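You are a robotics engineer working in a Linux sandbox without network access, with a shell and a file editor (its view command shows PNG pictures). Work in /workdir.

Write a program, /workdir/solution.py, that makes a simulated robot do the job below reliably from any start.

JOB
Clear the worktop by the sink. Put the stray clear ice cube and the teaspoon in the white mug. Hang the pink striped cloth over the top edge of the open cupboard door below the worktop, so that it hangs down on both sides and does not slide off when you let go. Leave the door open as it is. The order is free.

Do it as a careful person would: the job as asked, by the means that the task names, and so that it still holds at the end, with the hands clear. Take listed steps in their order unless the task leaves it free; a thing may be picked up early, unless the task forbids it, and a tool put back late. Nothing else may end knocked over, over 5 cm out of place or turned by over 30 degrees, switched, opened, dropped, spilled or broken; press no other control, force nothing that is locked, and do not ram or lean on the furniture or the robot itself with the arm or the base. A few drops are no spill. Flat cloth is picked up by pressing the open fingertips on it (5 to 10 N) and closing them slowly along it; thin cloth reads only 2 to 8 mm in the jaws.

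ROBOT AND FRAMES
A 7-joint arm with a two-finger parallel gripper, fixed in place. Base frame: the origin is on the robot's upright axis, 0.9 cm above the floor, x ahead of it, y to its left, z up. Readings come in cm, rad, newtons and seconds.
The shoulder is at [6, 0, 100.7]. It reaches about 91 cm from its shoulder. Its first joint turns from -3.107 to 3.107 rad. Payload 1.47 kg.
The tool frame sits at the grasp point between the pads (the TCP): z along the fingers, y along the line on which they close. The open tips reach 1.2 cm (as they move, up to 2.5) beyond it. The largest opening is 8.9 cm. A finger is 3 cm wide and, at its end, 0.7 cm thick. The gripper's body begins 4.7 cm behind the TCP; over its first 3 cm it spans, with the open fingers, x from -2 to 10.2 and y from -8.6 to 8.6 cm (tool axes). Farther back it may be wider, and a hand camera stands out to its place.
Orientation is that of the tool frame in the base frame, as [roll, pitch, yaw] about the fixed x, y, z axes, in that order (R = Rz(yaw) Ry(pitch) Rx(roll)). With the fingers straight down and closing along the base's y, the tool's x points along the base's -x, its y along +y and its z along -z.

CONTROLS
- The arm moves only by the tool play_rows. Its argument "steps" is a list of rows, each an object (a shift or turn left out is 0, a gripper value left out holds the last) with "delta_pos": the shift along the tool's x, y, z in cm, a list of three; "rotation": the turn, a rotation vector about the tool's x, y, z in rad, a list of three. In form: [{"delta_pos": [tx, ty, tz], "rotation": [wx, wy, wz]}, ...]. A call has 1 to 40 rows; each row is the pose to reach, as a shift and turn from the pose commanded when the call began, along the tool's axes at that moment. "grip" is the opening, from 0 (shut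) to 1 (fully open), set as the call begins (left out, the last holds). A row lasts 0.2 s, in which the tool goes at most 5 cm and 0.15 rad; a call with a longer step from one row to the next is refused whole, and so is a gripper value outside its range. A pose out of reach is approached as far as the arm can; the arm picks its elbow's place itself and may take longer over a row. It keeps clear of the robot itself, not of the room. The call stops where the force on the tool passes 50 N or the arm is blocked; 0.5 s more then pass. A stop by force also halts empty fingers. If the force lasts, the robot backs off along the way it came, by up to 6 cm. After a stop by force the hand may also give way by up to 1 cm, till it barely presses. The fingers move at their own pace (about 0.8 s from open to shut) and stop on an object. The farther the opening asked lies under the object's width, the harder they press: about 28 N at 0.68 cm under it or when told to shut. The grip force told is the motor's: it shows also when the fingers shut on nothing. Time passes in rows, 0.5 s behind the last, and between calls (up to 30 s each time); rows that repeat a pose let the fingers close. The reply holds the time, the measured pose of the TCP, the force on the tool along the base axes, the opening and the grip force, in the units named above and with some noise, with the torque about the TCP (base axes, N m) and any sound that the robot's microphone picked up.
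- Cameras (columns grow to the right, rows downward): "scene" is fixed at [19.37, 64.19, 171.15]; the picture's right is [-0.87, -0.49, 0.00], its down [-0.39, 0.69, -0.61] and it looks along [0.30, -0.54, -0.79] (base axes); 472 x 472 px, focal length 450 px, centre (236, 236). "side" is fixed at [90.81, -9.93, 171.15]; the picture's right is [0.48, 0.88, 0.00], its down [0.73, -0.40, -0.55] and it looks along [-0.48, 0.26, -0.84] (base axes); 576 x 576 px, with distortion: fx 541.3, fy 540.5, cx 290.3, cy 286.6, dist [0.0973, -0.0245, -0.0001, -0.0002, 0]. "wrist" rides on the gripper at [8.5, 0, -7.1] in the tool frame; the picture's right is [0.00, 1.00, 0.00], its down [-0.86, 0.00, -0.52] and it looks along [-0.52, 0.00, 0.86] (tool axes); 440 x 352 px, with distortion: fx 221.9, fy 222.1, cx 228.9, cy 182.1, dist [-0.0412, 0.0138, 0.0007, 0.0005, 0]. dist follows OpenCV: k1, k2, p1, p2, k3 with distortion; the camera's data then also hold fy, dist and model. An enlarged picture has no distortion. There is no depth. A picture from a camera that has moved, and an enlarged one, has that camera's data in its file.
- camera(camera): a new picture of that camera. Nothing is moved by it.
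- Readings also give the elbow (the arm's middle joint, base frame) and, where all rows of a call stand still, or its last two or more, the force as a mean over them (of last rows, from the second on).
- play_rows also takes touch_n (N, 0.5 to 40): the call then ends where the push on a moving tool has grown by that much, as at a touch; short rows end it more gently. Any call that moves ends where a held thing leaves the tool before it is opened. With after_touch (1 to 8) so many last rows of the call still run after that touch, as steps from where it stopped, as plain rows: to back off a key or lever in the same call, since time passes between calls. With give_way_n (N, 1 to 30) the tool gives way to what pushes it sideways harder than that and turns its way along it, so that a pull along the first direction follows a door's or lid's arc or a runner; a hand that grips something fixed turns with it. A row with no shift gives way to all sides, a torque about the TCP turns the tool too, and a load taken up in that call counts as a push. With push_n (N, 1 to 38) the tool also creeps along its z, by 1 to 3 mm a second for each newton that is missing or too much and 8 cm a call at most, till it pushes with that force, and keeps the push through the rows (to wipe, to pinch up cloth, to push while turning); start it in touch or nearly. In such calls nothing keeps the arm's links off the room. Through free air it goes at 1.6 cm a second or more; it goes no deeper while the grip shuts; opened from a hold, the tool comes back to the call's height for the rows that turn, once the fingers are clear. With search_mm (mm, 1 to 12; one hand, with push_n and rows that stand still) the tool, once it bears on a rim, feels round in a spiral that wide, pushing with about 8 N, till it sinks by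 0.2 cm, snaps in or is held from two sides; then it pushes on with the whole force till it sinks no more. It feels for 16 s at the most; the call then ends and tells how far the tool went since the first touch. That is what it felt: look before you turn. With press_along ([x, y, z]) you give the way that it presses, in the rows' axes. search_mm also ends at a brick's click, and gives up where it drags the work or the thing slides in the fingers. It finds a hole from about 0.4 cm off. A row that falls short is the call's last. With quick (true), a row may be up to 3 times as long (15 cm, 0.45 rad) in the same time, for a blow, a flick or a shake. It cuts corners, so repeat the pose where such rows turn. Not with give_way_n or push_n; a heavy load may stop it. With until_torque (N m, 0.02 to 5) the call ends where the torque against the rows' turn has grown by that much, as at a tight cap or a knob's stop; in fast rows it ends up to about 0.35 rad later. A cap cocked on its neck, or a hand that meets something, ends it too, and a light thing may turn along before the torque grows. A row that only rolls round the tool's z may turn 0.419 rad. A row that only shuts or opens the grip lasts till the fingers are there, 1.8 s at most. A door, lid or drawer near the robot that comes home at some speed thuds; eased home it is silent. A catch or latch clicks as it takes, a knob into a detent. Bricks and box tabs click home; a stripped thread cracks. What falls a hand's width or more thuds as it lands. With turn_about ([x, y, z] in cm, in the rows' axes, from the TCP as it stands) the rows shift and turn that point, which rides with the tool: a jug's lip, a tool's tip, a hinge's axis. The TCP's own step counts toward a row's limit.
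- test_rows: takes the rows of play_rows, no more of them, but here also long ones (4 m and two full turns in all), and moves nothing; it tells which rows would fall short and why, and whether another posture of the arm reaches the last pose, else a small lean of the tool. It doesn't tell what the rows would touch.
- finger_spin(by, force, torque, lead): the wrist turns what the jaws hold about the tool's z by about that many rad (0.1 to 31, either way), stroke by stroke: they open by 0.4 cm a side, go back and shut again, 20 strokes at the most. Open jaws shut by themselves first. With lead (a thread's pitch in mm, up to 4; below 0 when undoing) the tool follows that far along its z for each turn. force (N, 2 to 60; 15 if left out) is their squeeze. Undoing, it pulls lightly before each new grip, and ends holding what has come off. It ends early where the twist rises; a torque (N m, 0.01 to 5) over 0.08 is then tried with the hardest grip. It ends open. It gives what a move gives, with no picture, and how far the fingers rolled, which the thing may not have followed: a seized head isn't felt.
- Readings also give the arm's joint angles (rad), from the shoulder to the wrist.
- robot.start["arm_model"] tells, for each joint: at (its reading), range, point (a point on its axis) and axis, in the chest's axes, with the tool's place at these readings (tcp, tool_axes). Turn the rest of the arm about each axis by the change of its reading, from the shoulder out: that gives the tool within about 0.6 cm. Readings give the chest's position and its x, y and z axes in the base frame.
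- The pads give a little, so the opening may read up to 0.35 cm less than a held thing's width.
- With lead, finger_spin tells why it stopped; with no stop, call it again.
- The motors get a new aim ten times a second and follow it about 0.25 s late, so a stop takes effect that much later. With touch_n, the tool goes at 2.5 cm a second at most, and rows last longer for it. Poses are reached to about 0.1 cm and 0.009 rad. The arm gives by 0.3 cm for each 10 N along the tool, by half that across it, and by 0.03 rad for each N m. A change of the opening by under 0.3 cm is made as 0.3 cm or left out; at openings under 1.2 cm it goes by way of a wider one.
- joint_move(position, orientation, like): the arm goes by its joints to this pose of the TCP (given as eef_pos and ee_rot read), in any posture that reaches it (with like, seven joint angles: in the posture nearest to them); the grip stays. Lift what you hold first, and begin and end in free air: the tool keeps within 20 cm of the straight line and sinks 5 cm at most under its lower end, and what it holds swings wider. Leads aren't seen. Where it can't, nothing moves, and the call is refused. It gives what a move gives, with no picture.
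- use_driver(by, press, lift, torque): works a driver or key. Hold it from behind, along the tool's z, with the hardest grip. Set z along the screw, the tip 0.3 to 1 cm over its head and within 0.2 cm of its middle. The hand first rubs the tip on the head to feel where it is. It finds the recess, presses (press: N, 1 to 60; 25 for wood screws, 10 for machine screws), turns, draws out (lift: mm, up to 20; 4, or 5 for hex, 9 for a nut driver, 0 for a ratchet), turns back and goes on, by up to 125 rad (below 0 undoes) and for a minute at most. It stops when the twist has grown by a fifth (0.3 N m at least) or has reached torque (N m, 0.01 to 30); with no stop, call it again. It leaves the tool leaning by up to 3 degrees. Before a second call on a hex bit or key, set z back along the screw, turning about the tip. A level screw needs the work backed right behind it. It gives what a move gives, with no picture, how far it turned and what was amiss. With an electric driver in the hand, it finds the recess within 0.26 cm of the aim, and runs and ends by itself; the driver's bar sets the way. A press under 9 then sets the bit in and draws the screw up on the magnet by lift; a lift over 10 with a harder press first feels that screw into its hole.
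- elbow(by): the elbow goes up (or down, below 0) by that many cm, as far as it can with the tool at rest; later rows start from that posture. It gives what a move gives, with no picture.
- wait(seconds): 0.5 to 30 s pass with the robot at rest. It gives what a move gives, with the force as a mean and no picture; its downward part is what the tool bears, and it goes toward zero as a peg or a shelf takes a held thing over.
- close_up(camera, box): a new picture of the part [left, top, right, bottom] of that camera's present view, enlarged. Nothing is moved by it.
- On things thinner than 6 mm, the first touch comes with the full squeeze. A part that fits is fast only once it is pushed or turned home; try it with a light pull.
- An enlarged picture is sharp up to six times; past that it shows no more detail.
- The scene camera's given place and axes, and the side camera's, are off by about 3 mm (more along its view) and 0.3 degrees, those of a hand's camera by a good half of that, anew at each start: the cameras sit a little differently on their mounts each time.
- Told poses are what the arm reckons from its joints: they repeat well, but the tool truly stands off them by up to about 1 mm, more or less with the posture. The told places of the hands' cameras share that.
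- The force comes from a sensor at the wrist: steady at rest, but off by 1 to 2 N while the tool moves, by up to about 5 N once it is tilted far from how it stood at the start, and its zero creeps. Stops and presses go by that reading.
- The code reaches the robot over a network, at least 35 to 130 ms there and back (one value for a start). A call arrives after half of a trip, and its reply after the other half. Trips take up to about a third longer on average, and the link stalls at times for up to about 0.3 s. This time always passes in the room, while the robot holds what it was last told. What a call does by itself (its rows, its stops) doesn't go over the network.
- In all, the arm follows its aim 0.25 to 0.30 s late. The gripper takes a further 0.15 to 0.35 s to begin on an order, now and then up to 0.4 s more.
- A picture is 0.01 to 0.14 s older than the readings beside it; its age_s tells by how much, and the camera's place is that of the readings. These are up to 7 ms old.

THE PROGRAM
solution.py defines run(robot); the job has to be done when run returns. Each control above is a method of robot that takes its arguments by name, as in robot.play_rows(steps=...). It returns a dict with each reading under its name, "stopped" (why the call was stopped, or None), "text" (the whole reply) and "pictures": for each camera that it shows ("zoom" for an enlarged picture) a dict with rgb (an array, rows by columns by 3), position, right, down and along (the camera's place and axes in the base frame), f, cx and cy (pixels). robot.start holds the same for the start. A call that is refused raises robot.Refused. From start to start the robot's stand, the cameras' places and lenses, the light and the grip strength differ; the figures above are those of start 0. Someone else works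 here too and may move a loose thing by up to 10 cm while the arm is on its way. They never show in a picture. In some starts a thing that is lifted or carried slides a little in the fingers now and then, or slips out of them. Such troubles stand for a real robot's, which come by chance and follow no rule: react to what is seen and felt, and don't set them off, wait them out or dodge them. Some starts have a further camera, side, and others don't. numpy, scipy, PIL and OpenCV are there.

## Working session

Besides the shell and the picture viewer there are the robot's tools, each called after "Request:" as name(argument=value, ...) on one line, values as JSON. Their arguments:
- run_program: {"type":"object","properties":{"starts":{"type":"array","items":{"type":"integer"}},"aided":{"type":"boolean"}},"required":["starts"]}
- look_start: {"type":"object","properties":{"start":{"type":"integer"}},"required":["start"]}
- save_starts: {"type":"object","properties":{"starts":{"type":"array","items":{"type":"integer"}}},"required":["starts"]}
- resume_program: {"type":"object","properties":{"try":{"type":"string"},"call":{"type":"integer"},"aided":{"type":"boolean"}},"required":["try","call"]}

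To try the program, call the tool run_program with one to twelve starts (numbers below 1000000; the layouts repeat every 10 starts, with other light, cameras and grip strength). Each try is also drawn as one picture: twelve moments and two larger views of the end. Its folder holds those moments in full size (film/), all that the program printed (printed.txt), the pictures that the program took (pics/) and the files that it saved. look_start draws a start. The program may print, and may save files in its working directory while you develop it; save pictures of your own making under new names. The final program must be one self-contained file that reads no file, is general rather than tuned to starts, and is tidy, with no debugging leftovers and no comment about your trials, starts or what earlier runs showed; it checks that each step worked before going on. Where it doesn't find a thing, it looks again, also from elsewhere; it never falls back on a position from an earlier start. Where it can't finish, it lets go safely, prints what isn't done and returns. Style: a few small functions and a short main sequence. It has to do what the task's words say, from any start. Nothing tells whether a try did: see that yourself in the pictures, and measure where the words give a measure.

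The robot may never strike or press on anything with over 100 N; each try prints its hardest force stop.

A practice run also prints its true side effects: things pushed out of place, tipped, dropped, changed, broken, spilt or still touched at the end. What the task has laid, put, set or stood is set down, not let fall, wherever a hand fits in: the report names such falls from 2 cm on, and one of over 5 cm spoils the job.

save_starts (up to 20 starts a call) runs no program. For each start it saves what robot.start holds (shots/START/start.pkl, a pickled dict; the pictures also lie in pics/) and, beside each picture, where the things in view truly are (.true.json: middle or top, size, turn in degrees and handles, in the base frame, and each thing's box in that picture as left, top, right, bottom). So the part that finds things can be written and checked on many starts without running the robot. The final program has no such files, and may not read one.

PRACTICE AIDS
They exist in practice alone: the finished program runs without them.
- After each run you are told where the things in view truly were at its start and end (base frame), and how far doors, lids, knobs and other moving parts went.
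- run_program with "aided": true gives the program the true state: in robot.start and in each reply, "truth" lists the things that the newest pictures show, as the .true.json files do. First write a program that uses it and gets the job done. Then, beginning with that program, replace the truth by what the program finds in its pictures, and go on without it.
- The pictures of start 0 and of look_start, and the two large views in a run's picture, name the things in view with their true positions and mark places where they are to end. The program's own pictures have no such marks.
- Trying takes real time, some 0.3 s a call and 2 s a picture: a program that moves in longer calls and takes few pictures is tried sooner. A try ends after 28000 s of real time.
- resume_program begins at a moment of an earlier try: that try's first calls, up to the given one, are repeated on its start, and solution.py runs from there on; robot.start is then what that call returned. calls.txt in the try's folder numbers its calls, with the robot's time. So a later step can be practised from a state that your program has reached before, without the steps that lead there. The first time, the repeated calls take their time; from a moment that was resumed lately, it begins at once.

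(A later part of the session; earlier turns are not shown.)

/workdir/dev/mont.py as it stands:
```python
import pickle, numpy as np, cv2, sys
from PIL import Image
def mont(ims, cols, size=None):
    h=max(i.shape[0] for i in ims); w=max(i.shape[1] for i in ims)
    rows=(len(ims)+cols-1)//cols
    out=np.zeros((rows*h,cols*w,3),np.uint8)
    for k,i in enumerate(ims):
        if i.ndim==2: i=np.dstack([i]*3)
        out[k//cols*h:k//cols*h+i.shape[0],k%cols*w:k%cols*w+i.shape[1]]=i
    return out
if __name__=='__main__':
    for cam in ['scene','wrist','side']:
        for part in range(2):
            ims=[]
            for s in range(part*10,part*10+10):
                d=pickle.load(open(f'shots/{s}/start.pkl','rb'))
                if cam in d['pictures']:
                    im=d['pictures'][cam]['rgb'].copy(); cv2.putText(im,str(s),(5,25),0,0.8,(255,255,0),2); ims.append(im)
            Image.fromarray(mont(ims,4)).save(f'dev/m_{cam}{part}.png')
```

```bash
cd /workdir; ls; ls dev; cat dev/mk.sh; cat dev/tr.sh; wc -l dev/p*.py
```

```text
__pycache__
dev
pics
runs
shots
solution.py
start0
a.png
a0.png
a10.png
a4.png
aided.py
base.py
cover.py
cover2.py
cv.py
geo.py
inhand.py
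leads.py
logs.py
m_scene0.png
m_scene1.png
m_side0.png
m_side1.png
m_wrist0.png
m_wrist1.png
mk.sh
mkx.sh
mont.py
old1
old2
p1_head.py
p2_vision.py
p3_hand.py
p4_steps.py
rec.py
show.py
sub.py
t.py
tr.sh
x_cloth.py
x_drop.py
x_spoon.py
#!/bin/bash
cd /workdir/dev
if [ "$1" = final ]; then cat p1_head.py p2_vision.py p3_hand.py p4_steps.py | grep -v '# DEV$' > ../solution.py
else cat p1_head.py p2_vision.py p3_hand.py p4_steps.py rec.py > ../solution.py; fi
python3 -m pyflakes ../solution.py 2>/dev/null; python3 -m py_compile ../solution.py
#!/bin/bash
# tr.sh run from to
sed -n "$2,$3p" /workdir/runs/$1/trace.txt | sed -e 's/ j=\[[^]]*\]//' -e 's/<achieve[^ ]*//' -e "s/, ('bar[^)]*)//; s/the force on the tool.*//; s/<spoon_into_mug//; s/<cube_into_mug//; s/enlarged<close_up<//; s/ \[\]$//; s/np.float64//" -e 's/\(\.[0-9][0-9]\)[0-9]\{4,\}/\1/' | cut -c1-${4:-220}
   74 dev/p1_head.py
  241 dev/p2_vision.py
  233 dev/p3_hand.py
  349 dev/p4_steps.py
  897 total
```

```bash
cd /workdir; cat dev/p1_head.py dev/p2_vision.py
```

```text
"""Clear the worktop: ice cube and teaspoon into the mug, cloth over the open cupboard door.

Lengths are in cm, in the robot's base frame. A place on a level plane is a complex number
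x + iy, and a direction on it is a complex number of size one.
"""
from collections import namedtuple
from contextlib import suppress
from itertools import product

import cv2
import numpy as np
from scipy import ndimage
from scipy.spatial.transform import Rotation

# The robot.
SHOULDER = np.array([6.0, 0.0, 100.7])
REACH = 63.0                    # shoulder to wrist, short of the fully stretched arm
OPEN = 8.9                      # largest opening of the jaws
HALF_PAD = 1.5                  # half the width of a finger
UP = np.array([0.0, 0.0, 1.0])
LOOK_DOWN = np.radians(31.1)    # tilt of the tool at which its camera looks straight down

# The things.
CUBE_SIZE = 2.6
MUG_RADIUS, MUG_BORE, MUG_HEIGHT, MUG_FLOOR = 3.92, 3.52, 9.4, 0.7
SPOON_TIP, BOWL_MIDDLE = 6.85, 4.63     # from the spoon's middle
BOWL_HEIGHT = 1.05
DOOR_THICKNESS = 1.9

# How the job is done.
LOOKOUTS = (52 + 12j, 58 - 2j, 56 + 26j)    # where the camera goes to look down on the worktop
LOOKOUT_HEIGHT = 142.0
CLEAR_HEIGHT = 19.0             # of the TCP over the worktop, to pass over mug and spoon
LIFT = MUG_HEIGHT + 3           # from which the fingers come down, and by which things are lifted
CUBE_GAP, SPOON_GAP, CLOTH_GAP = 5.3, 2.6, 5.3      # openings before each grip
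SPOON_GRIP = -2.2               # from the spoon's middle to where its handle stands clear
SPOON_SLOPE = np.radians(72)    # at which the spoon enters the mug
PINCH_MARGIN = 4.5              # from the cloth's hem to the pinch
CROSSING = 14.5                 # height of the pinch at which the near corners clear the door
OVERHANG = 8.5                  # from the pinch to the door's top edge, for equal halves
TRIES = 7

Pose = namedtuple("Pose", "position axes")
Contents = namedtuple("Contents", "mug cube spoon")
Found = namedtuple("Found", "place heading score")
Door = namedtuple("Door", "middle inward height length")


class Setback(Exception):
    """A step did not work out; it may be begun again."""


def point(place, z):
    """The 3-D points of places at a height."""
    return np.stack(np.broadcast_arrays(np.real(place), np.imag(place), z), -1).astype(float)


def flat(vector):
    return complex(vector[0], vector[1])


def turn(degrees):
    return np.exp(1j * np.radians(degrees))


def unit(direction):
    return direction / (np.abs(direction) + 1e-9)


def outward(place):
    """The direction from the shoulder to a place."""
    return unit(place - flat(SHOULDER))


# ---------------------------------------------------------------- pictures

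def project(camera, points):
    """The pixels (u, v) of points in a picture; points behind the camera land outside it."""
    axes = np.array([camera["right"], camera["down"], camera["along"]])
    local = (points - camera["position"]) @ axes.T
    depth = np.maximum(local[..., 2], 1e-3)
    x, y = np.clip(local[..., 0] / depth, -2, 2), np.clip(local[..., 1] / depth, -2, 2)
    k1, k2, p1, p2, k3 = camera.get("dist", np.zeros(5))
    r2 = x * x + y * y
    gain = 1 + r2 * (k1 + r2 * (k2 + r2 * k3))
    x, y = (x * gain + 2 * p1 * x * y + p2 * (r2 + 2 * x * x),
            y * gain + 2 * p2 * x * y + p1 * (r2 + 2 * y * y))
    return camera["f"] * x + camera["cx"], camera.get("fy", camera["f"]) * y + camera["cy"]


def sample(picture, points):
    """The log colours at a grid of points, and by how many pixels each is inside the picture."""
    u, v = project(picture, points)
    rows, columns = picture["rgb"].shape[:2]
    colours = cv2.remap(np.log(picture["rgb"].astype(np.float32) + 20), np.float32(u - 0.5),
                        np.float32(v - 0.5), cv2.INTER_LINEAR, borderMode=cv2.BORDER_REPLICATE)
    return colours, np.minimum(np.minimum(u, columns - u), np.minimum(v, rows - v))


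def grid(centre, half_x, half_y, step):
    x, y = np.arange(-half_x, half_x, step), np.arange(-half_y, half_y, step)
    return centre + x[:, None] + 1j * y


def edge_map(pictures, points, contrast=2.5):
    """The edges over a grid of points: size 0 to 1 for their clarity, angle twice their normal's.

    Doubling the angle makes dark-to-light and light-to-dark edges alike, as they have to be
    for glass-clear and mirroring things. An edge `contrast` times the grain has size one half.
    """
    edges, best = np.zeros(points.shape[:2], np.complex64), np.full(points.shape[:2], 2.0)
    for picture in pictures:
        colours, inside = sample(picture, points)
        if not (inside > best).any():
            continue
        along_x, along_y = np.gradient(cv2.GaussianBlur(colours.mean(2), (0, 0), 0.9))
        slope = along_x + 1j * along_y
        grain = contrast * np.median(np.abs(slope[inside > 2])) + 1e-6
        edges = np.where(inside > best, slope ** 2 / (np.abs(slope) ** 2 + grain ** 2), edges)
        best = np.maximum(best, inside)
    return edges


def along_strokes(field, step, strokes, directed=True):
    """The mean of a field along strokes, for every shift of them.

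    With `directed`, edges that run with a stroke count for it and those across it against it.
    """
    places = np.concatenate(strokes) / step
    tangents = np.concatenate([unit(np.gradient(stroke)) for stroke in strokes])
    half = int(np.abs(places).max()) + 2
    kernel = np.zeros((2 * half + 1, 2 * half + 1), np.complex64)
    cells = np.rint(places.real).astype(int) + half, np.rint(places.imag).astype(int) + half
    np.add.at(kernel, cells, (-tangents ** 2 if directed else 1) / len(places))
    return sum(cv2.filter2D(np.float32(part(field)), -1, np.float32(part(kernel)),
                            borderType=cv2.BORDER_CONSTANT)
               for part in ((np.real, np.imag) if directed else (np.real,)))


def arc(radius, start=0, end=360):
    return radius * turn(np.linspace(start, end, 120))


def line(start, end):
    return np.linspace(start, end, 60)


def bowl_outline():
    """The rim of the spoon's bowl, from the spoon's middle, with the bowl towards +x."""
    ring = arc(1.0, -160, 160)
    return BOWL_MIDDLE + 2.22 * ring.real + 1.38j * ring.imag * (1 - 0.12 * ring.real)


# A shape's outline lies at `height` and looks the same after `period` degrees. All its `parts`
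# have to show, and the `calm` strokes should be free of edges. From the score `enough` on
# it counts as seen.
Shape = namedtuple("Shape", "name parts calm height period radius contrast enough")
CUBE = Shape("ice cube",
             parts=[[side * line(1.25 - 1j, 1.25 + 1j)] for side in (1, 1j, -1, -1j)],
             calm=[arc(0.5), arc(2.4), arc(2.8)],
             height=2.3, period=90, radius=2.8, contrast=2.5, enough=0.17)
SPOON = Shape("teaspoon",
              parts=[[bowl_outline()],
                     [line(-6.3 + 0.47j, 1.5 + 0.22j), line(-6.3 - 0.47j, 1.5 - 0.22j)]],
              calm=[line(-7 + 1.4j, 1 + 1.2j), line(-7 - 1.4j, 1 - 1.2j),
                      BOWL_MIDDLE + arc(3.0, -130, 130)],
              height=0.8, period=360, radius=7.7, contrast=8.0, enough=0.3)
BOWL = SPOON._replace(parts=SPOON.parts[:1], calm=[], height=BOWL_HEIGHT)
MUG = Shape("mug", parts=[[arc(MUG_RADIUS), arc(MUG_RADIUS), arc(MUG_BORE)]], calm=[],
            height=MUG_HEIGHT, period=1, radius=4.0, contrast=2.5, enough=0.25)


def match(shape, pictures, places, level, angles):
    """The shape's best score at each place of a grid, and the heading that gives it."""
    step = abs(places[1, 0] - places[0, 0])
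    edges = edge_map(pictures, point(places, level + shape.height), shape.contrast)
    clutter, edges = np.abs(edges) ** 2, ndimage.gaussian_filter(edges, 0.7)
    scores, headings = np.zeros(places.shape), np.ones(places.shape, complex)
    for heading in turn(angles):
        parts = [along_strokes(edges, step, [heading * stroke for stroke in part])
                 for part in shape.parts]
        score = np.prod(np.maximum(parts, 0), 0) ** (1 / len(parts))
        if shape.calm:
            unrest = along_strokes(clutter, step, [heading * s for s in shape.calm], False)
            score = score / (1 + (unrest / 0.2) ** 2)
        headings[score > scores] = heading
        scores = np.maximum(scores, score)
    return scores, headings


def best_matches(scores, headings, places, count=1, apart=3.0):
    found = []
    for _ in range(count):
        cell = np.unravel_index(scores.argmax(), scores.shape)
        found.append(Found(places[cell], headings[cell], scores[cell]))
        scores = np.where(np.abs(places - places[cell]) < apart, 0, scores)
    return found


def fit(shape, picture, near, within, level, heading=None):
    """The best match of a shape, standing at `level`, within a distance of a place."""
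    angles = np.arange(0, shape.period, 4) if heading is None else [np.angle(heading, deg=True)]
    for step in (0.1, 0.05):
        half = within + shape.radius + 1
        places = grid(near, half, half, step)
        scores, headings = match(shape, [picture], places, level, angles)
        found, = best_matches(scores * (np.abs(places - near) <= within), headings, places)
        near, within = found.place, 0.5
        angles = np.angle(found.heading, deg=True) + np.arange(-4, 5)
    return found


def hemmed_in(picture, cube, heading, level):
    """Whether something lies where the fingers would come down beside the cube."""
    footprint = grid(0.5j * (CUBE_GAP + 0.7), HALF_PAD, 0.5, 0.1)
    return any(sample(picture, point(cube.place + way * footprint, level))[0].mean(2).std() > 0.12
               for way in (heading, -heading))


def crossing_rim(picture, mug, level):
    """The contrast of the clearest stripe that runs from inside the mug out over its rim."""
    rings = mug.place + np.arange(2.8, 4.8, 0.1)[:, None] * turn(np.arange(360))
    colours, _ = sample(picture, point(rings, level + MUG_HEIGHT))
    shade = cv2.GaussianBlur(colours.mean(2), (0, 0), 0.8)
    steps = ndimage.maximum_filter1d(np.abs(shade - np.roll(shade, 4, 1)), 21, mode="wrap")
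    return np.percentile(steps, 25, axis=0).max()


def worktop_height(pictures, centre):
    """The height at which two pictures from different places agree best."""
    places, heights, agreement = grid(centre, 20, 35, 0.25), np.arange(75, 105, 0.2), []
    for z in heights:
        first, second = (edge_map([picture], point(places, z)) for picture in pictures)
        agreement.append(np.vdot(first, second).real)
    return heights[np.argmax(ndimage.gaussian_filter1d(agreement, 1))]


def front_edge(picture, centre, level):
    """A place on the worktop's front edge, and the direction from there into the worktop."""
    best = -np.inf, None, None
    strip = grid(0, 20, 25, 0.25)
    for inward in turn(np.arange(-25, 25.1, 0.5)):
        colours, inside = sample(picture, point(centre + inward * strip, level))
        rise = np.clip(colours[3:].mean(2) - colours[:-3].mean(2), -0.3, 0.3) * (inside[:-3] > 2)
        rise = rise.mean(1)
        if rise.max() > best[0]:
            best = rise.max(), centre + inward * (strip[rise.argmax(), 0].real + 0.375), inward
    return best[1:]


def pink(picture, points, white):
    """Where a grid of points shows the cloth's pink; `white` is the worktop's log colour."""
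    colours, inside = sample(picture, points)
    red, green, blue = np.moveaxis(cv2.blur(colours, (3, 3)) - white, 2, 0)
    return (red - green > 0.1) & (red + blue - 2 * green > 0.16) & (red > -1.3) & (inside > 0)


def largest_patch(mask):
    labels, count = ndimage.label(mask)
    return labels == 1 + np.bincount(labels.ravel())[1:].argmax() if count else mask


def cloth_mask(picture, places, top):
    """Where the cloth lies on the worktop, its white stripes included."""
    size = int(3 / abs(places[1, 0] - places[0, 0]))
    mask = pink(picture, point(places, top.level), top.white) & (top.depth(places) > -1)
    closed = cv2.morphologyEx(np.uint8(mask), cv2.MORPH_CLOSE, np.ones((size, size)))
    return largest_patch(closed > 0)


def bare_worktop(picture, places, top):
    """Where small things can lie: on or beside the worktop's plain surface, off the cloth."""
    step = abs(places[1, 0] - places[0, 0])
    points = point(places, top.level)
    plain = (np.abs(edge_map([picture], points, 5)) < 0.5) & (sample(picture, points)[1] > 2)
    plain = largest_patch(ndimage.binary_erosion(plain & (top.depth(places) > 0), iterations=2))
    return ((ndimage.distance_transform_edt(~plain) * step < 2.5) & (top.depth(places) > 0)
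            & ~pink(picture, points, top.white))


def door_band(pictures, top, inward):
    """The level band along `inward` that the pictures place most alike: score, a place, height."""
    offsets, drops = np.arange(-10, 70, 0.2), np.arange(8, 32, 0.25)
    strip = top.edge + inward * (np.arange(-28, -3, 0.4)[:, None] + 1j * offsets)
    level, scores = top.level - drops.mean(), 0
    for picture in pictures:
        colours, inside = sample(picture, point(strip, level))
        slope = np.clip(np.gradient(colours.mean(2), axis=1), -0.05, 0.05) * (inside > 2)
        profile = np.tanh(np.abs(slope.mean(0)) / 0.02)
        # Across the band a change of height only scales the picture about its camera's foot.
        foot, z = ((flat(picture["position"]) - top.edge) / inward).imag, picture["position"][2]
        scale = ((z - level) / (z - top.level + drops))[:, None]
        for side in (-0.5, 0.5):
            shown_at = foot + (offsets + side * DOOR_THICKNESS - foot) * scale
            scores += np.interp(shown_at, offsets, profile) / (2 * len(pictures))
    drop, offset = np.unravel_index(scores.argmax(), scores.shape)
    return scores.max(), top.edge + 1j * inward * offsets[offset], top.level - drops[drop]


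def door_in(pictures, top):
    """The top edge of the open door, and how clearly it shows."""
    bands = {way: door_band(pictures, top, way) for way in top.inward * turn(np.arange(-40, 41))}
    inward = max(bands, key=lambda way: bands[way][0])
    score, root, height = bands[inward]
    root -= inward * top.depth(root) / (inward / top.inward).real
    lengths, shown = np.arange(0, 55, 0.25), 0
    band = point(root - inward * (lengths[:, None] + 1j * np.arange(-1.4, 1.41, 0.2)), height)
    for picture in pictures:
        slope = np.gradient(cv2.blur(sample(picture, band)[0].mean(2), (1, 9)), axis=1)
        sides = [np.abs(half).max(1) for half in (slope[:, :5], slope[:, -5:])]
        shown += np.mean(np.tanh(np.array(sides) / 0.04), 0) / len(pictures)
    length = lengths[np.argmax(np.cumsum(shown - 0.6))]
    return Door(root - inward * length / 2, inward, height, length), score
```

```bash
cd /workdir; cat dev/p3_hand.py
```

```text
# ---------------------------------------------------------------- the arm

def aim(heading, tilt=0.0):
    """Tool axes: fingers down, the camera towards `heading`, the tips swung that way by `tilt`."""
    swing = Rotation.from_euler("ZY", [np.angle(heading), -tilt])
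    return swing.as_matrix() @ np.diag([1.0, -1.0, -1.0])


def fingertip(width):
    """How far the tips reach beyond the TCP; they swing on links as the opening changes."""
    return np.sqrt(5.5 ** 2 - (width / 2 - 0.9) ** 2) - 3.0


def in_reach(pose):
    """Whether the arm gets to a pose; its wrist sits 24.7 behind the TCP and 7.6 beside it."""
    wrist = pose.position - 24.7 * pose.axes[:, 2] - SHOULDER
    along = wrist @ pose.axes[:, 2]
    return np.hypot(along, np.sqrt(wrist @ wrist - along ** 2) - 7.6) < REACH


def clears_mug(pose, width, mug, level):
    """Whether the fingers and the gripper's body keep off the mug on the way down to a pose."""
    fingers = [(x, y * (width / 2 + 0.7 + back / 2), fingertip(width) - back)
               for x in (-HALF_PAD, HALF_PAD) for y in (-1, 1) for back in range(7)]
    body = [(x, y * (width / 2 + 4.2), z) for z in (-4.7, -7.5, -10, -13)
            for x in np.linspace(-2 if z > -7 else -4, 10.2, 6) for y in np.linspace(-1, 1, 5)]
    x, y, z = (pose.position + np.array(fingers + body) @ pose.axes.T).T
    beside = np.abs(x + 1j * y - mug.place) > MUG_RADIUS + 0.5
    return np.all(beside | (z > level + MUG_HEIGHT + 0.5))


class Hand:
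    """The gripper with its camera. It knows its pose and where it took what it holds."""

    def __init__(self, robot):
        self.robot, self.taken_at = robot, None
        self.troubles = Setback, robot.Refused
        self.note(robot.start)
        self.lens = robot.start["pictures"]["wrist"]
        self.mount = {key: self.axes.T @ self.lens[key] for key in ("right", "down", "along")}
        self.eye = self.axes.T @ (self.lens["position"] - self.position)

    def note(self, reply):
        self.position, self.width = np.array(reply["eef_pos"], float), reply["width"]
        self.axes = Rotation.from_euler("xyz", reply["ee_rot"]).as_matrix()
        if self.taken_at and self.width < 0.08:
            self.taken_at = None
            raise Setback("the jaws are empty")
        return reply

    def move(self, position, axes=None, step=3.0, **options):
        """Go straight to a pose, `step` cm a row. Tells whether a touch (touch_n) ended it."""
        axes, rows_left = self.axes if axes is None else axes, np.inf
        while rows_left > 40:
            shift = self.axes.T @ (position - self.position)
            spin = Rotation.from_matrix(self.axes.T @ axes).as_rotvec()
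            count = 1 + int(max(np.linalg.norm(shift) / step, np.linalg.norm(spin) / 0.12))
            if count >= rows_left:
                break
            rows = [{"delta_pos": list(shift * share), "rotation": list(spin * share)}
                    for share in np.arange(1, min(count, 40) + 1) / count]
            stopped = self.note(self.robot.play_rows(steps=rows, **options))["stopped"]
            if stopped and "touch_n" in options:
                return True
            if stopped:
                raise Setback(stopped)
            rows_left = count
        if np.linalg.norm(position - self.position) > 1:
            raise Setback("the arm falls short of its aim")
        return False

    def rise(self, z, **options):
        if self.position[2] < z - 0.5:
            self.move(point(flat(self.position), z), **options)

    def grip(self, width):
        self.note(self.robot.play_rows(steps=[{}], grip=min(width / OPEN, 1.0)))

    def hold(self):
        """Shut the jaws on a thing; from here on, empty jaws are a setback."""
        self.taken_at = Pose(self.position, self.axes)
        self.grip(0)

    def let_go(self, width):
        self.taken_at = None
        self.grip(width)

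    def unwind(self, pose):
        """Go to a pose high in free air by the joints, elbow up and the wrist untwisted."""
        self.note(self.robot.joint_move(
            position=list(pose.position), like=[0.2, -0.2, 0.0, 1.4, 0.0, 1.3, 0.2],
            orientation=list(Rotation.from_matrix(pose.axes).as_euler("xyz"))))

    def viewpoint(self, place, z, heading=1, tilt=LOOK_DOWN):
        """The pose that has the camera over a place, by default looking straight down."""
        axes = aim(heading, tilt)
        return Pose(point(place, z) - axes @ self.eye, axes)

    def picture(self):
        return self.robot.camera(camera="wrist")["pictures"]["wrist"]

    def enlarged(self, left, top, height):
        box = [int(edge) for edge in (left, top, left + 1.25 * height, top + height)]
        return self.robot.close_up(camera="wrist", box=box)["pictures"]["zoom"]

    def camera_at(self, position, axes):
        """The camera's place and axes for a pose of the tool."""
        return {"position": position + axes @ self.eye,
                **{key: axes @ axis for key, axis in self.mount.items()}}

    def close_up(self, target, height):
        """An enlarged picture of the part, `height` pixels high, that lies around a point."""
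        u, v = project({**self.lens, **self.camera_at(self.position, self.axes)}, target)
        rows, columns = self.lens["rgb"].shape[:2]
        return self.enlarged(np.clip(u - 0.625 * height, 0, columns - 1.25 * height),
                             np.clip(v - 0.5 * height, 0, rows - height), height)


# ---------------------------------------------------------------- finding things

class Worktop:
    """The worktop's height, front edge and colour, and where things were last seen on it."""

    def __init__(self, hand):
        pictures = []
        for place in (LOOKOUTS[0] - 10j, LOOKOUTS[0] + 10j):
            hand.unwind(hand.viewpoint(place, LOOKOUT_HEIGHT))
            pictures.append(hand.picture())
        self.level = worktop_height(pictures, LOOKOUTS[0] + 14)
        self.edge, self.inward = front_edge(pictures[0], LOOKOUTS[0] - 2, self.level)
        strip = point(self.edge + self.inward * grid(5, 3, 12, 0.5), self.level)
        self.white = np.median(sample(pictures[0], strip)[0], (0, 1))
        self.leads, self.bare_places, self.door = {}, None, None

    def depth(self, places):
        """How far behind the front edge places lie."""
        return ((places - self.edge) / self.inward).real

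    def at_depth(self, place, depth):
        """The place straight before or behind another that lies so far behind the front edge."""
        return place + self.inward * (depth - self.depth(place))


def look_out(hand, top, lookout):
    hand.rise(top.level + CLEAR_HEIGHT)
    hand.move(*hand.viewpoint(lookout, LOOKOUT_HEIGHT), grip=1)
    return hand.picture()


def survey(hand, top, lookout):
    """Note the likeliest places of cube, spoon and mug, as they show from one lookout."""
    places = grid(lookout + 14, 29, 45, 0.125)
    bare = bare_worktop(look_out(hand, top, lookout), places, top)
    tiles = [hand.enlarged(left, upper, 126) for upper in (0, 110) for left in (0, 141, 282)]
    top.bare_places = places[::8, ::8][bare[::8, ::8]]
    for shape in (CUBE, SPOON, MUG):
        scores, headings = match(shape, tiles, places, top.level, np.arange(0, shape.period, 6))
        leads = best_matches(scores * (bare | (shape is MUG)), headings, places, count=3)
        top.leads[shape.name] = [lead.place for lead in leads if lead.score > 0.7 * shape.enough]


def look_closely(hand, top, shape, place):
    """A thing as it shows from as nearly above a place as the arm gets, and that picture."""
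    over = flat(SHOULDER) + outward(place) * min(abs(place - flat(SHOULDER)), 73)
    hand.rise(top.level + CLEAR_HEIGHT)
    hand.move(*hand.viewpoint(over, top.level + 30, outward(place)), grip=1)
    picture = hand.close_up(point(place, top.level), 180 if shape is SPOON else 130)
    return fit(shape, picture, place, 2.0, top.level), picture


def find(hand, top, shape):
    """Look where a thing was last seen; failing that, survey from one lookout after another."""
    for lookout in (None, *LOOKOUTS):
        if lookout is not None:
            survey(hand, top, lookout)
        for place in top.leads.pop(shape.name, []):
            found, picture = look_closely(hand, top, shape, place)
            if found.score > shape.enough and abs(found.place - place) > 1.5:
                found, picture = look_closely(hand, top, shape, found.place)
            if found.score > shape.enough:
                top.leads[shape.name] = [found.place]
                return found, picture
    raise Setback(f"the {shape.name} is not to be seen")


def look_into_mug(hand, top):
    """The mug, the place of the cube in it (or None), and whether the spoon leans in it."""
    mug, picture = find(hand, top, MUG)
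    cube = fit(CUBE._replace(calm=[]), picture, mug.place, 2.3, top.level + MUG_FLOOR)
    handle = crossing_rim(picture, mug, top.level)
    print(f"  in mug: mug {mug.score:.2f} cube {cube.score:.2f} handle {handle:.2f}")  # DEV
    return Contents(mug, cube.place if cube.score > 0.33 else None, handle > 0.14)


def find_cloth(hand, top):
    """A grid of places on the worktop, and which of them the cloth covers."""
    for lookout in LOOKOUTS:
        places = grid(lookout + 14, 35, 45, 0.25)
        covered = cloth_mask(look_out(hand, top, lookout), places, top)
        if covered.sum() * 0.25 ** 2 > 50:
            return places, covered
    raise Setback("the cloth is not to be seen")


def cloth_has_moved(hand, top, places, covered):
    """Whether the cloth around the fingers lies otherwise than it did."""
    picture = hand.picture()
    colours, inside = sample(picture, point(places, top.level))
    lit = colours.mean(2) > np.percentile(colours.mean(2)[inside > 0], 90) - 1.1
    near = np.abs(places - flat(hand.position)) < 18
    shown = ndimage.binary_erosion(lit & (inside > 0), iterations=3) & near
    differs = (cloth_mask(picture, places, top) != covered) & shown
    differs = ndimage.binary_erosion(differs, iterations=3)
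    print(f"  cloth area {covered.sum() / 16:.0f} shown {shown.sum() / 16:.0f} differs {differs.sum() / 16:.1f}")  # DEV
    return differs.sum() > 0.04 * shown.sum()


def find_door(hand, top):
    """Look down along the front of the cupboards for the open door's top edge."""
    for depth, z in ((-11, 28), (-17, 32)):
        pictures = []
        for aside, tilt in ((4, LOOK_DOWN), (22, 0.3), (42, 0.0)):
            place = top.edge + top.inward * (depth + 1j * aside)
            hand.rise(top.level + CLEAR_HEIGHT)
            hand.move(*hand.viewpoint(place, top.level + z, 1j * top.inward, tilt), grip=1)
            pictures.append(hand.picture())
        door, score = door_in(pictures, top)
        print(f"  door {score:.2f} drop {top.level - door.height:.1f} length {door.length}")  # DEV
        if score > 0.65 and door.length > 25:
            return door
    raise Setback("the open door is not to be seen")
```

```bash
cd /workdir; cat dev/p4_steps.py
```

```text
# ---------------------------------------------------------------- cube and spoon

def feel_down(hand, pose, width, margin):
    """Lower the fingers to a touch, which may come `margin` above a pose at the most."""
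    hand.move(pose.position + LIFT * UP, pose.axes, grip=width / OPEN)
    if (hand.move(pose.position + margin * UP, pose.axes, step=0.5, touch_n=4)
            or not hand.move(pose.position - 2.5 * UP, pose.axes, step=0.15, touch_n=3)):
        raise Setback("the fingers do not meet the worktop where it should be")


def touch_down(hand, top, pose, width):
    """Lower the open fingers to a pose in which they just touch the worktop; note its height."""
    feel_down(hand, pose, width, 1.4)
    top.level += hand.position[2] - pose.position[2]


def set_down(hand, pose):
    """Carry what the hand holds to a pose, feeling for the worktop, and let go."""
    position, axes = pose
    hand.rise(position[2] + LIFT, step=1.5)
    hand.move(point(flat(position), hand.position[2]), axes, step=1.5)
    if not hand.move(position + 1.5 * UP, axes, step=0.5, touch_n=4):
        hand.move(position, axes, step=0.15, touch_n=2)
    hand.let_go(hand.width + 2)


def on_worktop(place, level, heading, tilt, width):
    """The pose that has the lowest corners of the open fingers on either side of a place."""
    axes = aim(heading, tilt)
    corner = [-HALF_PAD * np.sign(tilt), 0, fingertip(width)]
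    return Pose(point(place, level) - axes @ corner, axes)


def usable(pose, width, mug, top):
    """Whether the hand can come down to a pose, with its camera not turned on the arm."""
    above = Pose(pose.position + LIFT * UP, pose.axes)
    facing = (unit(flat(pose.axes[:, 0])) / outward(flat(pose.position))).real
    return (facing > -0.7 and in_reach(pose) and in_reach(above)
            and clears_mug(pose, width, mug, top.level))


def hover_over_mug(hand, top, mug, pose_at):
    """Carry a thing to the pose that `pose_at` gives for the mug's place; follow a moved mug."""
    place = mug.place
    for _ in range(3):
        hand.move(*pose_at(place), step=1.5)
        picture = hand.close_up(point(place, top.level + MUG_HEIGHT), 180)
        seen = fit(MUG, picture, place, 2.0, top.level)
        print(f"  hover {seen.score:.2f} {abs(seen.place - place):.2f}")  # DEV
        if seen.score < MUG.enough:
            seen = fit(MUG, hand.picture(), place, 12.0, top.level)
        if seen.score < MUG.enough:
            break
        if abs(seen.place - place) < 1.0:
            top.leads[MUG.name] = [place]
            return place
        place = seen.place
    raise Setback("the mug does not show under the hand")


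def lower_into_mug(hand, top, place, free, limit):
    """Go down to a touch, which has to come between two positions, and with the mug in place."""
    above = hand.position
    touched = not hand.move(free, step=0.5, touch_n=3) and hand.move(limit, step=0.15, touch_n=2)
    seen = fit(MUG, hand.picture(), place, 2.0, top.level)
    print(f"  inside {touched} {np.linalg.norm(hand.position - free):.1f} score {seen.score:.2f} off {abs(seen.place - place):.1f}")  # DEV
    if not touched or seen.score < 0.75 * MUG.enough or abs(seen.place - place) > 1.8:
        hand.move(above, step=1.5)
        raise Setback("the mug is not met where it should be")


def take_cube(hand, top, mug):
    """Grip the cube by two faces, with the very ends of the fingers, and lift it."""
    cube, picture = find(hand, top, CUBE)
    headings = sorted(cube.heading * turn(90 * np.arange(4)), key=lambda way: (
        hemmed_in(picture, cube, way, top.level), abs(way - outward(cube.place))))
    for heading, tilt in product(headings, np.radians([12, 20, 30, 0, -12, -24, 45])):
        ahead = CUBE_SIZE / 2 * np.tan(tilt) - HALF_PAD * np.sign(tilt) / np.cos(tilt)
        pose = on_worktop(cube.place + ahead * heading, top.level, heading, tilt, CUBE_GAP)
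        if usable(pose, CUBE_GAP, mug, top):
            break
    else:
        raise Setback("the hand has no room at the ice cube")
    touch_down(hand, top, pose, CUBE_GAP)
    middle = point(cube.place, top.level + CUBE_SIZE / 2)
    hand.move(middle - pose.axes @ [0, 0, fingertip(CUBE_SIZE) - 0.2], pose.axes, step=0.5)
    hand.hold()
    if abs(hand.width - CUBE_SIZE) > 0.4:
        raise Setback("the ice cube sits askew in the jaws")
    hand.move(hand.position + LIFT * UP, step=1.5)


def cube_over(place, top, height=4.2):
    """The pose that has the fingertips on the mug's axis, `height` over its rim."""
    rim = point(place, top.level + MUG_HEIGHT)
    for tilt in np.radians([12, 18, 24, 30]):
        axes = aim(outward(place), tilt)
        pose = Pose(rim - axes @ [0, 0, fingertip(CUBE_SIZE) + height], axes)
        if in_reach(pose):
            break
    return pose


def cube_into_mug(hand, top):
    """Lower the cube into the mug until the fingers meet its rim, and let go there."""
    mug, _ = find(hand, top, MUG)
    take_cube(hand, top, mug)
    place = hover_over_mug(hand, top, mug, lambda place: cube_over(place, top))
    above, axes = cube_over(place, top)
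    lower_into_mug(hand, top, place, above + 7.2 * axes[:, 2], above + 10.2 * axes[:, 2])
    hand.move(hand.position - 0.4 * axes[:, 2])
    hand.let_go(hand.width + 0.6)
    hand.move(above, axes)


def spoon_grasp(spoon, top, tilt, way=1):
    """The pose for a grip on the handle, with the hand facing the bowl or (way -1) away from it."""
    handle = spoon.place + SPOON_GRIP * spoon.heading
    return on_worktop(handle, top.level, way * spoon.heading, tilt, SPOON_GAP)


def slanted_grasp(spoon, mug, top):
    """A grasp from behind the handle, from which the spoon can be turned bowl down, or None."""
    poses = (spoon_grasp(spoon, top, tilt) for tilt in np.radians([48, 42]))
    return next((pose for pose in poses if usable(pose, SPOON_GAP, mug, top)
                 and (spoon.heading / outward(spoon.place)).real > 0.2), None)


def free_spot(top, spoon, mug):
    """The nearest place within easy reach that has bare worktop all round it."""
    bare = top.bare_places
    spots = bare[(np.abs(top.depth(bare) - 14) < 2) & (np.abs(bare - mug.place) > 17)]
    room = np.array([np.sum(np.abs(bare - spot) < 8) for spot in spots])
    return min(spots[room >= 0.97 * room.max()], key=lambda spot: abs(spot - spoon.place))


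def relay_spoon(hand, top, spoon, mug, spot):
    """Lay the spoon on a spot, its bowl further from the robot; tells whether a grip allows it."""
    swing = np.clip(np.angle(top.inward / spoon.heading, deg=True), -90, 90)
    for share, tilt, way in product((1, 0.5), np.radians([0, 15, 30, 45]), (1, -1)):
        here, there = (spoon_grasp(lying, top, tilt, way)
                       for lying in (spoon, Found(spot, spoon.heading * turn(share * swing), 0)))
        if usable(here, SPOON_GAP, mug, top) and usable(there, SPOON_GAP, mug, top):
            touch_down(hand, top, here, SPOON_GAP)
            hand.hold()
            set_down(hand, Pose(point(flat(there.position), hand.position[2]), there.axes))
            top.leads[SPOON.name] = [spot]
            return True
    return False


def draw_out_spoon(hand, top, spoon, mug, spot):
    """With the shut fingertips on its bowl, slide the spoon past the mug and towards a spot."""
    bowl = spoon.place + BOWL_MIDDLE * spoon.heading
    fan = turn(np.array([0, 30, -30, 60, -60, 90, -90]))
    for bend, tilt, aside in product(fan, np.radians([15, 30, 45, 57]), fan):
        shift = 12 * unit(spot - bowl) * bend
        poses = [on_worktop(place, top.level, outward(bowl) * aside, tilt, 0)
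                 for place in np.linspace(bowl, bowl + shift, 5)]
        if all(usable(pose, 0, mug, top) for pose in poses):
            feel_down(hand, poses[0], 0, 2.5)
            hand.move(hand.position + point(shift, 0), step=0.6, push_n=3,
                      press_along=list(hand.axes.T @ -UP))
            top.leads[SPOON.name] = [spoon.place + shift]
            return
    raise Setback("the hand has no room at the teaspoon")


def take_spoon(hand, top, mug):
    """Pick the spoon up, after laying it better if need be; gives it as it lay."""
    for _ in range(5):
        spoon, _ = find(hand, top, SPOON)
        pose = slanted_grasp(spoon, mug, top)
        if pose:
            touch_down(hand, top, pose, SPOON_GAP)
            hand.hold()
            hand.move(hand.position + LIFT * UP, step=1.5)
            return spoon
        spot = free_spot(top, spoon, mug)
        if not relay_spoon(hand, top, spoon, mug, spot):
            draw_out_spoon(hand, top, spoon, mug, spot)
    raise Setback("the teaspoon lies badly")


def in_tool_axes(hand, top, spoon, along):
    """A point of the held spoon, so far from its middle towards its tip."""
    position, axes = hand.taken_at
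    lay_at = point(spoon.place + along * spoon.heading, top.level + BOWL_HEIGHT)
    return axes.T @ (lay_at - position)


def check_spoon_held(hand, top, spoon):
    """The camera rides with the spoon, so the bowl has to show just as it did at the grip."""
    bowl = in_tool_axes(hand, top, spoon, BOWL_MIDDLE)
    picture = hand.close_up(hand.position + hand.axes @ bowl, 130)
    as_taken = {**picture, **hand.camera_at(*hand.taken_at)}
    seen = fit(BOWL, as_taken, spoon.place, 4.0, top.level, spoon.heading)
    print(f"  bowl {seen.score:.2f} {(seen.place - spoon.place) / spoon.heading:.1f}")  # DEV
    if seen.score < BOWL.enough or abs(seen.place - spoon.place) > 1.6:
        raise Setback("the teaspoon does not sit in the jaws as it should")


def spoon_over(place, top, tip, tilt, side):
    """The pose that has the spoon's tip just over the mug, bowl down, wrist towards the robot."""
    for swing in (145, 160, 172):
        axes = aim(outward(place) * turn(side * swing), tilt)
        pose = Pose(point(place, top.level + MUG_HEIGHT + 2.5) - axes @ tip, axes)
        if in_reach(pose):
            break
    return pose


def spoon_into_mug(hand, top):
    """Stand the spoon in the mug, beside the cube, and let it lean on the rim."""
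    mug, cube, _ = look_into_mug(hand, top)
    spoon = take_spoon(hand, top, mug)
    tip = in_tool_axes(hand, top, spoon, SPOON_TIP)
    tilt = np.arccos(-hand.axes[2, 2]) - SPOON_SLOPE
    side = 1 if (spoon.heading / outward(mug.place)).imag > 0 else -1
    hand.move(*spoon_over(spoon.place + 3 * spoon.heading, top, tip, tilt, side), step=1.5)
    check_spoon_held(hand, top, spoon)
    place = hover_over_mug(hand, top, mug, lambda place: spoon_over(place, top, tip, tilt, side))
    offsets = 2.3 * unit(flat(hand.axes[:, 0])) * turn(np.array([0, -25, 25]))
    offset = offsets[0 if cube is None else np.argmax(np.abs(mug.place + offsets - cube))]
    floor = point(place + offset, top.level + MUG_FLOOR) - hand.axes @ tip
    lower_into_mug(hand, top, place, floor + 4.5 * UP, floor - 2.5 * UP)
    hand.let_go(1.7)
    hand.move(hand.position - 4 * hand.axes[:, 2], step=1.5)


# ---------------------------------------------------------------- the cloth

def pinch_pose(cloth, top):
    """The pose for a pinch just inside the middle of a hem.

    The far hem is preferred where it is in reach: it stays straight when the cloth is rumpled.
    """
    slant = cv2.minAreaRect(np.column_stack([cloth.real, cloth.imag]).astype(np.float32))[2]
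    into = max(turn(slant + 90 * np.arange(4)), key=lambda way: (way / top.inward).real)
    local = (cloth - cloth.mean()) / into
    midline = local.real[np.argsort(np.abs(local.imag))[:len(local) // 8]]
    near, far = midline.min(), midline.max()
    for along in (far - PINCH_MARGIN, far - 1.5 * PINCH_MARGIN, near + PINCH_MARGIN):
        pose = on_worktop(cloth.mean() + along * into, top.level, 1j * into, 0.0, CLOTH_GAP)
        if in_reach(Pose(pose.position + 8 * UP, pose.axes)):
            return pose
    raise Setback("the cloth is out of reach")


def take_cloth(hand, top):
    """Press the open fingertips on the cloth, gather a fold between them and lift it."""
    places, covered = find_cloth(hand, top)
    pose = pinch_pose(places[covered], top)
    hand.move(pose.position + 8 * UP, pose.axes, grip=CLOTH_GAP / OPEN)
    hand.move(pose.position + 3 * UP, pose.axes, step=0.5, touch_n=4)
    if cloth_has_moved(hand, top, places, covered):
        raise Setback("the cloth has been moved")
    if not hand.move(pose.position - 2.5 * UP, pose.axes, step=0.15, touch_n=4):
        raise Setback("the fingers do not meet the cloth")
    for width in np.linspace(CLOTH_GAP, 0, 5):
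        hand.note(hand.robot.play_rows(steps=[{}] * 4, grip=width / OPEN, push_n=7))
    hand.taken_at = pose
    hand.move(hand.position + 5 * UP, step=1)
    hand.move(point(top.at_depth(flat(pose.position), 13), top.level + 22), step=2)


def beside_door(door, across, up):
    """The TCP's position that has the shut fingertips so far across and over the door's edge."""
    return point(door.middle + 1j * door.inward * across, door.height + up + fingertip(0))


def hanging_lengths(hand, top, door):
    """How far down the cloth shows on each face of the door."""
    lengths, drops = [], np.arange(1, 25, 0.25)
    for side in (1, -1):
        hand.move(beside_door(door, 14 * side, 20), aim(door.inward), grip=0)
        face = door.middle + door.inward * (np.arange(-20, 20, 0.25) + 1.5j * side)
        shown = pink(hand.picture(), point(face, door.height - drops[:, None]), top.white)
        lengths.append(0.25 * np.sum(shown.sum(1) * 0.25 > 2))
    print("  hanging", *lengths)  # DEV
    return lengths


def cloth_over_door(hand, top):
    """Draw the cloth half way over the door's top edge, lower its end beyond it and let go."""
    top.door = door = find_door(hand, top)
    take_cloth(hand, top)
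    axes = aim(door.inward)
    hand.move(point(top.at_depth(flat(hand.position), -10), top.level + 22), axes, step=2)
    for across, up in ((-12, 22), (-9, CROSSING), (4, CROSSING)):
        hand.move(beside_door(door, across, up), axes, step=2)
    for angle in np.radians([30, 60, 90, 120]):
        across, up = OVERHANG * np.sin(angle), OVERHANG * np.cos(angle)
        hand.move(beside_door(door, across, up), axes, step=1.5)
    hand.let_go(3.6)
    hand.move(hand.position + 22 * UP, step=2)


# ---------------------------------------------------------------- the job

def withdraw(hand, top):
    """Leave the hand empty and high over the worktop."""
    if hand.taken_at:
        with suppress(*hand.troubles):
            set_down(hand, hand.taken_at)
    with suppress(*hand.troubles):
        hand.rise(top.level + CLEAR_HEIGHT)
        hand.unwind(hand.viewpoint(LOOKOUTS[0], LOOKOUT_HEIGHT))


def achieve(hand, top, step, worked):
    """Do a step until the pictures show that it worked; tells whether it did."""
    for _ in range(TRIES):
        for action in (step, worked):
            try:
                if action(hand, top):
                    return True
            except hand.troubles as reason:
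                print(f"Setback: {reason}")
            withdraw(hand, top)
    return False


def cube_is_in(hand, top):
    return look_into_mug(hand, top).cube is not None


def spoon_is_in(hand, top):
    return look_into_mug(hand, top).spoon


def cloth_hangs(hand, top):
    return top.door is not None and min(hanging_lengths(hand, top, top.door)) > 5


def run(robot):
    hand = Hand(robot)
    try:
        top = Worktop(hand)
    except hand.troubles as reason:
        print(f"Nothing is done, for the worktop could not be measured: {reason}")
        return
    undone = [what for what, step, worked in (
        ("the ice cube is not in the mug", cube_into_mug, cube_is_in),
        ("the teaspoon is not in the mug", spoon_into_mug, spoon_is_in),
        ("the cloth does not hang over the door", cloth_over_door, cloth_hangs),
    ) if not achieve(hand, top, step, worked)]
    withdraw(hand, top)
    print("Not done: " + "; ".join(undone) if undone else "All three steps are done.")
```

```bash
cd /workdir; ls runs | tail -12; cat dev/x_spoon.py; cat dev/rec.py; cat dev/logs.py; for s in 61 64 68; do echo == $s; cat runs/015_start$s/printed.txt | cut -c1-150 | head -60; done
```

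```text
014_start62
014_start63
014_start64
014_start66
014_start67
014_start68
015_start60
015_start61
015_start63
015_start64
015_start68
015_start69
# ---- fault experiment: the spoon is let go on its way to the mug ----
_S = {}
_hover = hover_over_mug
def hover_over_mug(hand, top, mug, pose_at):
    if not _S:
        rng = _S["rng"] = np.random.default_rng(int(hand.robot.start["pictures"]["scene"]["position"][0] * 1000))
        share = rng.uniform(0.15, 0.75)
        hand.move(hand.position + share * (pose_at(mug.place).position - hand.position), step=1.5)
        print("DROP", round(share, 2))
        hand.robot.play_rows(steps=[{}] * 5, grip=0.4)
        hand.note(hand.robot.play_rows(steps=[{}], grip=0))
    return _hover(hand, top, mug, pose_at)
def run(robot):
    hand = Hand(robot); top = Worktop(hand)
    print(achieve(hand, top, spoon_into_mug, spoon_is_in))

# ---- dev recorder ----
import pickle as _pk, sys as _sys, io as _io
class _Rec:
    def __init__(s,r): s._r=r; s.start=r.start; s.Refused=r.Refused; s.log=[]; s.truth={t['name']:t for t in r.start.get('truth',[])}; s.f=open('trace.txt','w'); s.label=None
    def __getattr__(s,n):
        def call(**kw):
            r=getattr(s._r,n)(**kw)
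            who='<'.join(f.f_code.co_name for f in _frames())
            now={t['name']:t for t in r.get('truth',[])}; s.truth.update(now)
            if r.get('pictures'):
                s.log.append(dict(who=s.label or who,pic=list(r['pictures'].values())[0],truth=dict(s.truth),now=list(now),p=getattr(s,'_p',None),rot=getattr(s,'_rot',None),width=getattr(s,'_w',None)))
                s.f.write(f"pic {len(s.log)-1} {s.label or who} "+str([(k[:3],t['centre'],t.get('yaw'),t.get('tilt')) for k,t in now.items() if 'sink' not in k])+"\n")
            elif 'eef_pos' in r:
                s._p,s._rot,s._w=r['eef_pos'],r['ee_rot'],r['width']
                s.f.write(f"{r['clock']} {who} { {k:v for k,v in kw.items() if k not in ('steps','position','orientation','like')} } p={r['eef_pos']} r={r['ee_rot']} w={r['width']} F={r['wrist_force']} j={r['joint angles']} {(r['stopped'] or '')[:110]} {[ (k,v) for k,v in r.items() if 'sound' in k or 'hear' in k]}\n")
            s.f.flush()
            return r
        return call
def _frames():
    f=_sys._getframe(2); out=[]
    while f and f.f_code.co_name not in('run','<module>') and len(out)<5: out.append(f); f=f.f_back
    return out
_run=run
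def run(robot):
    rec=_Rec(robot)
    try: _run(rec)
    finally: _pk.dump(rec.log,open('log.pkl','wb'))
import pickle,sys,glob; sys.path.insert(0,'/workdir/dev')
from mont import *
def logs(pat):
    for d in sorted(glob.glob('/workdir/runs/'+pat+'*')):
        try: yield d.split('/')[-1], pickle.load(open(d+'/log.pkl','rb'))
        except FileNotFoundError: pass
def tag(im,t,size=None):
    im=np.ascontiguousarray(im).copy()
    if size: f=size/im.shape[1]; im=cv2.resize(im,None,fx=f,fy=f,interpolation=cv2.INTER_AREA)
    cv2.putText(im,t,(3,14),0,0.45,(255,255,0),1); return im
def save(ims,cols,n='a'): Image.fromarray(mont(ims,cols)).save(f'/workdir/dev/{n}.png')
== 61
Setback: the jaws are empty
Setback: the jaws are empty
DROP 0.5
Setback: the jaws are empty
Setback: the fingers do not meet the worktop where it should be
Setback: the fingers do not meet the worktop where it should be
Setback: the jaws are empty
True
== 64
Setback: the teaspoon does not sit in the jaws as it should
Setback: the teaspoon does not sit in the jaws as it should
Setback: the teaspoon does not sit in the jaws as it should
DROP 0.45
Setback: the jaws are empty
Setback: the jaws are empty
True
== 68
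DROP 0.67
Setback: the jaws are empty
Setback: the jaws are empty
Setback: the jaws are empty
True
```

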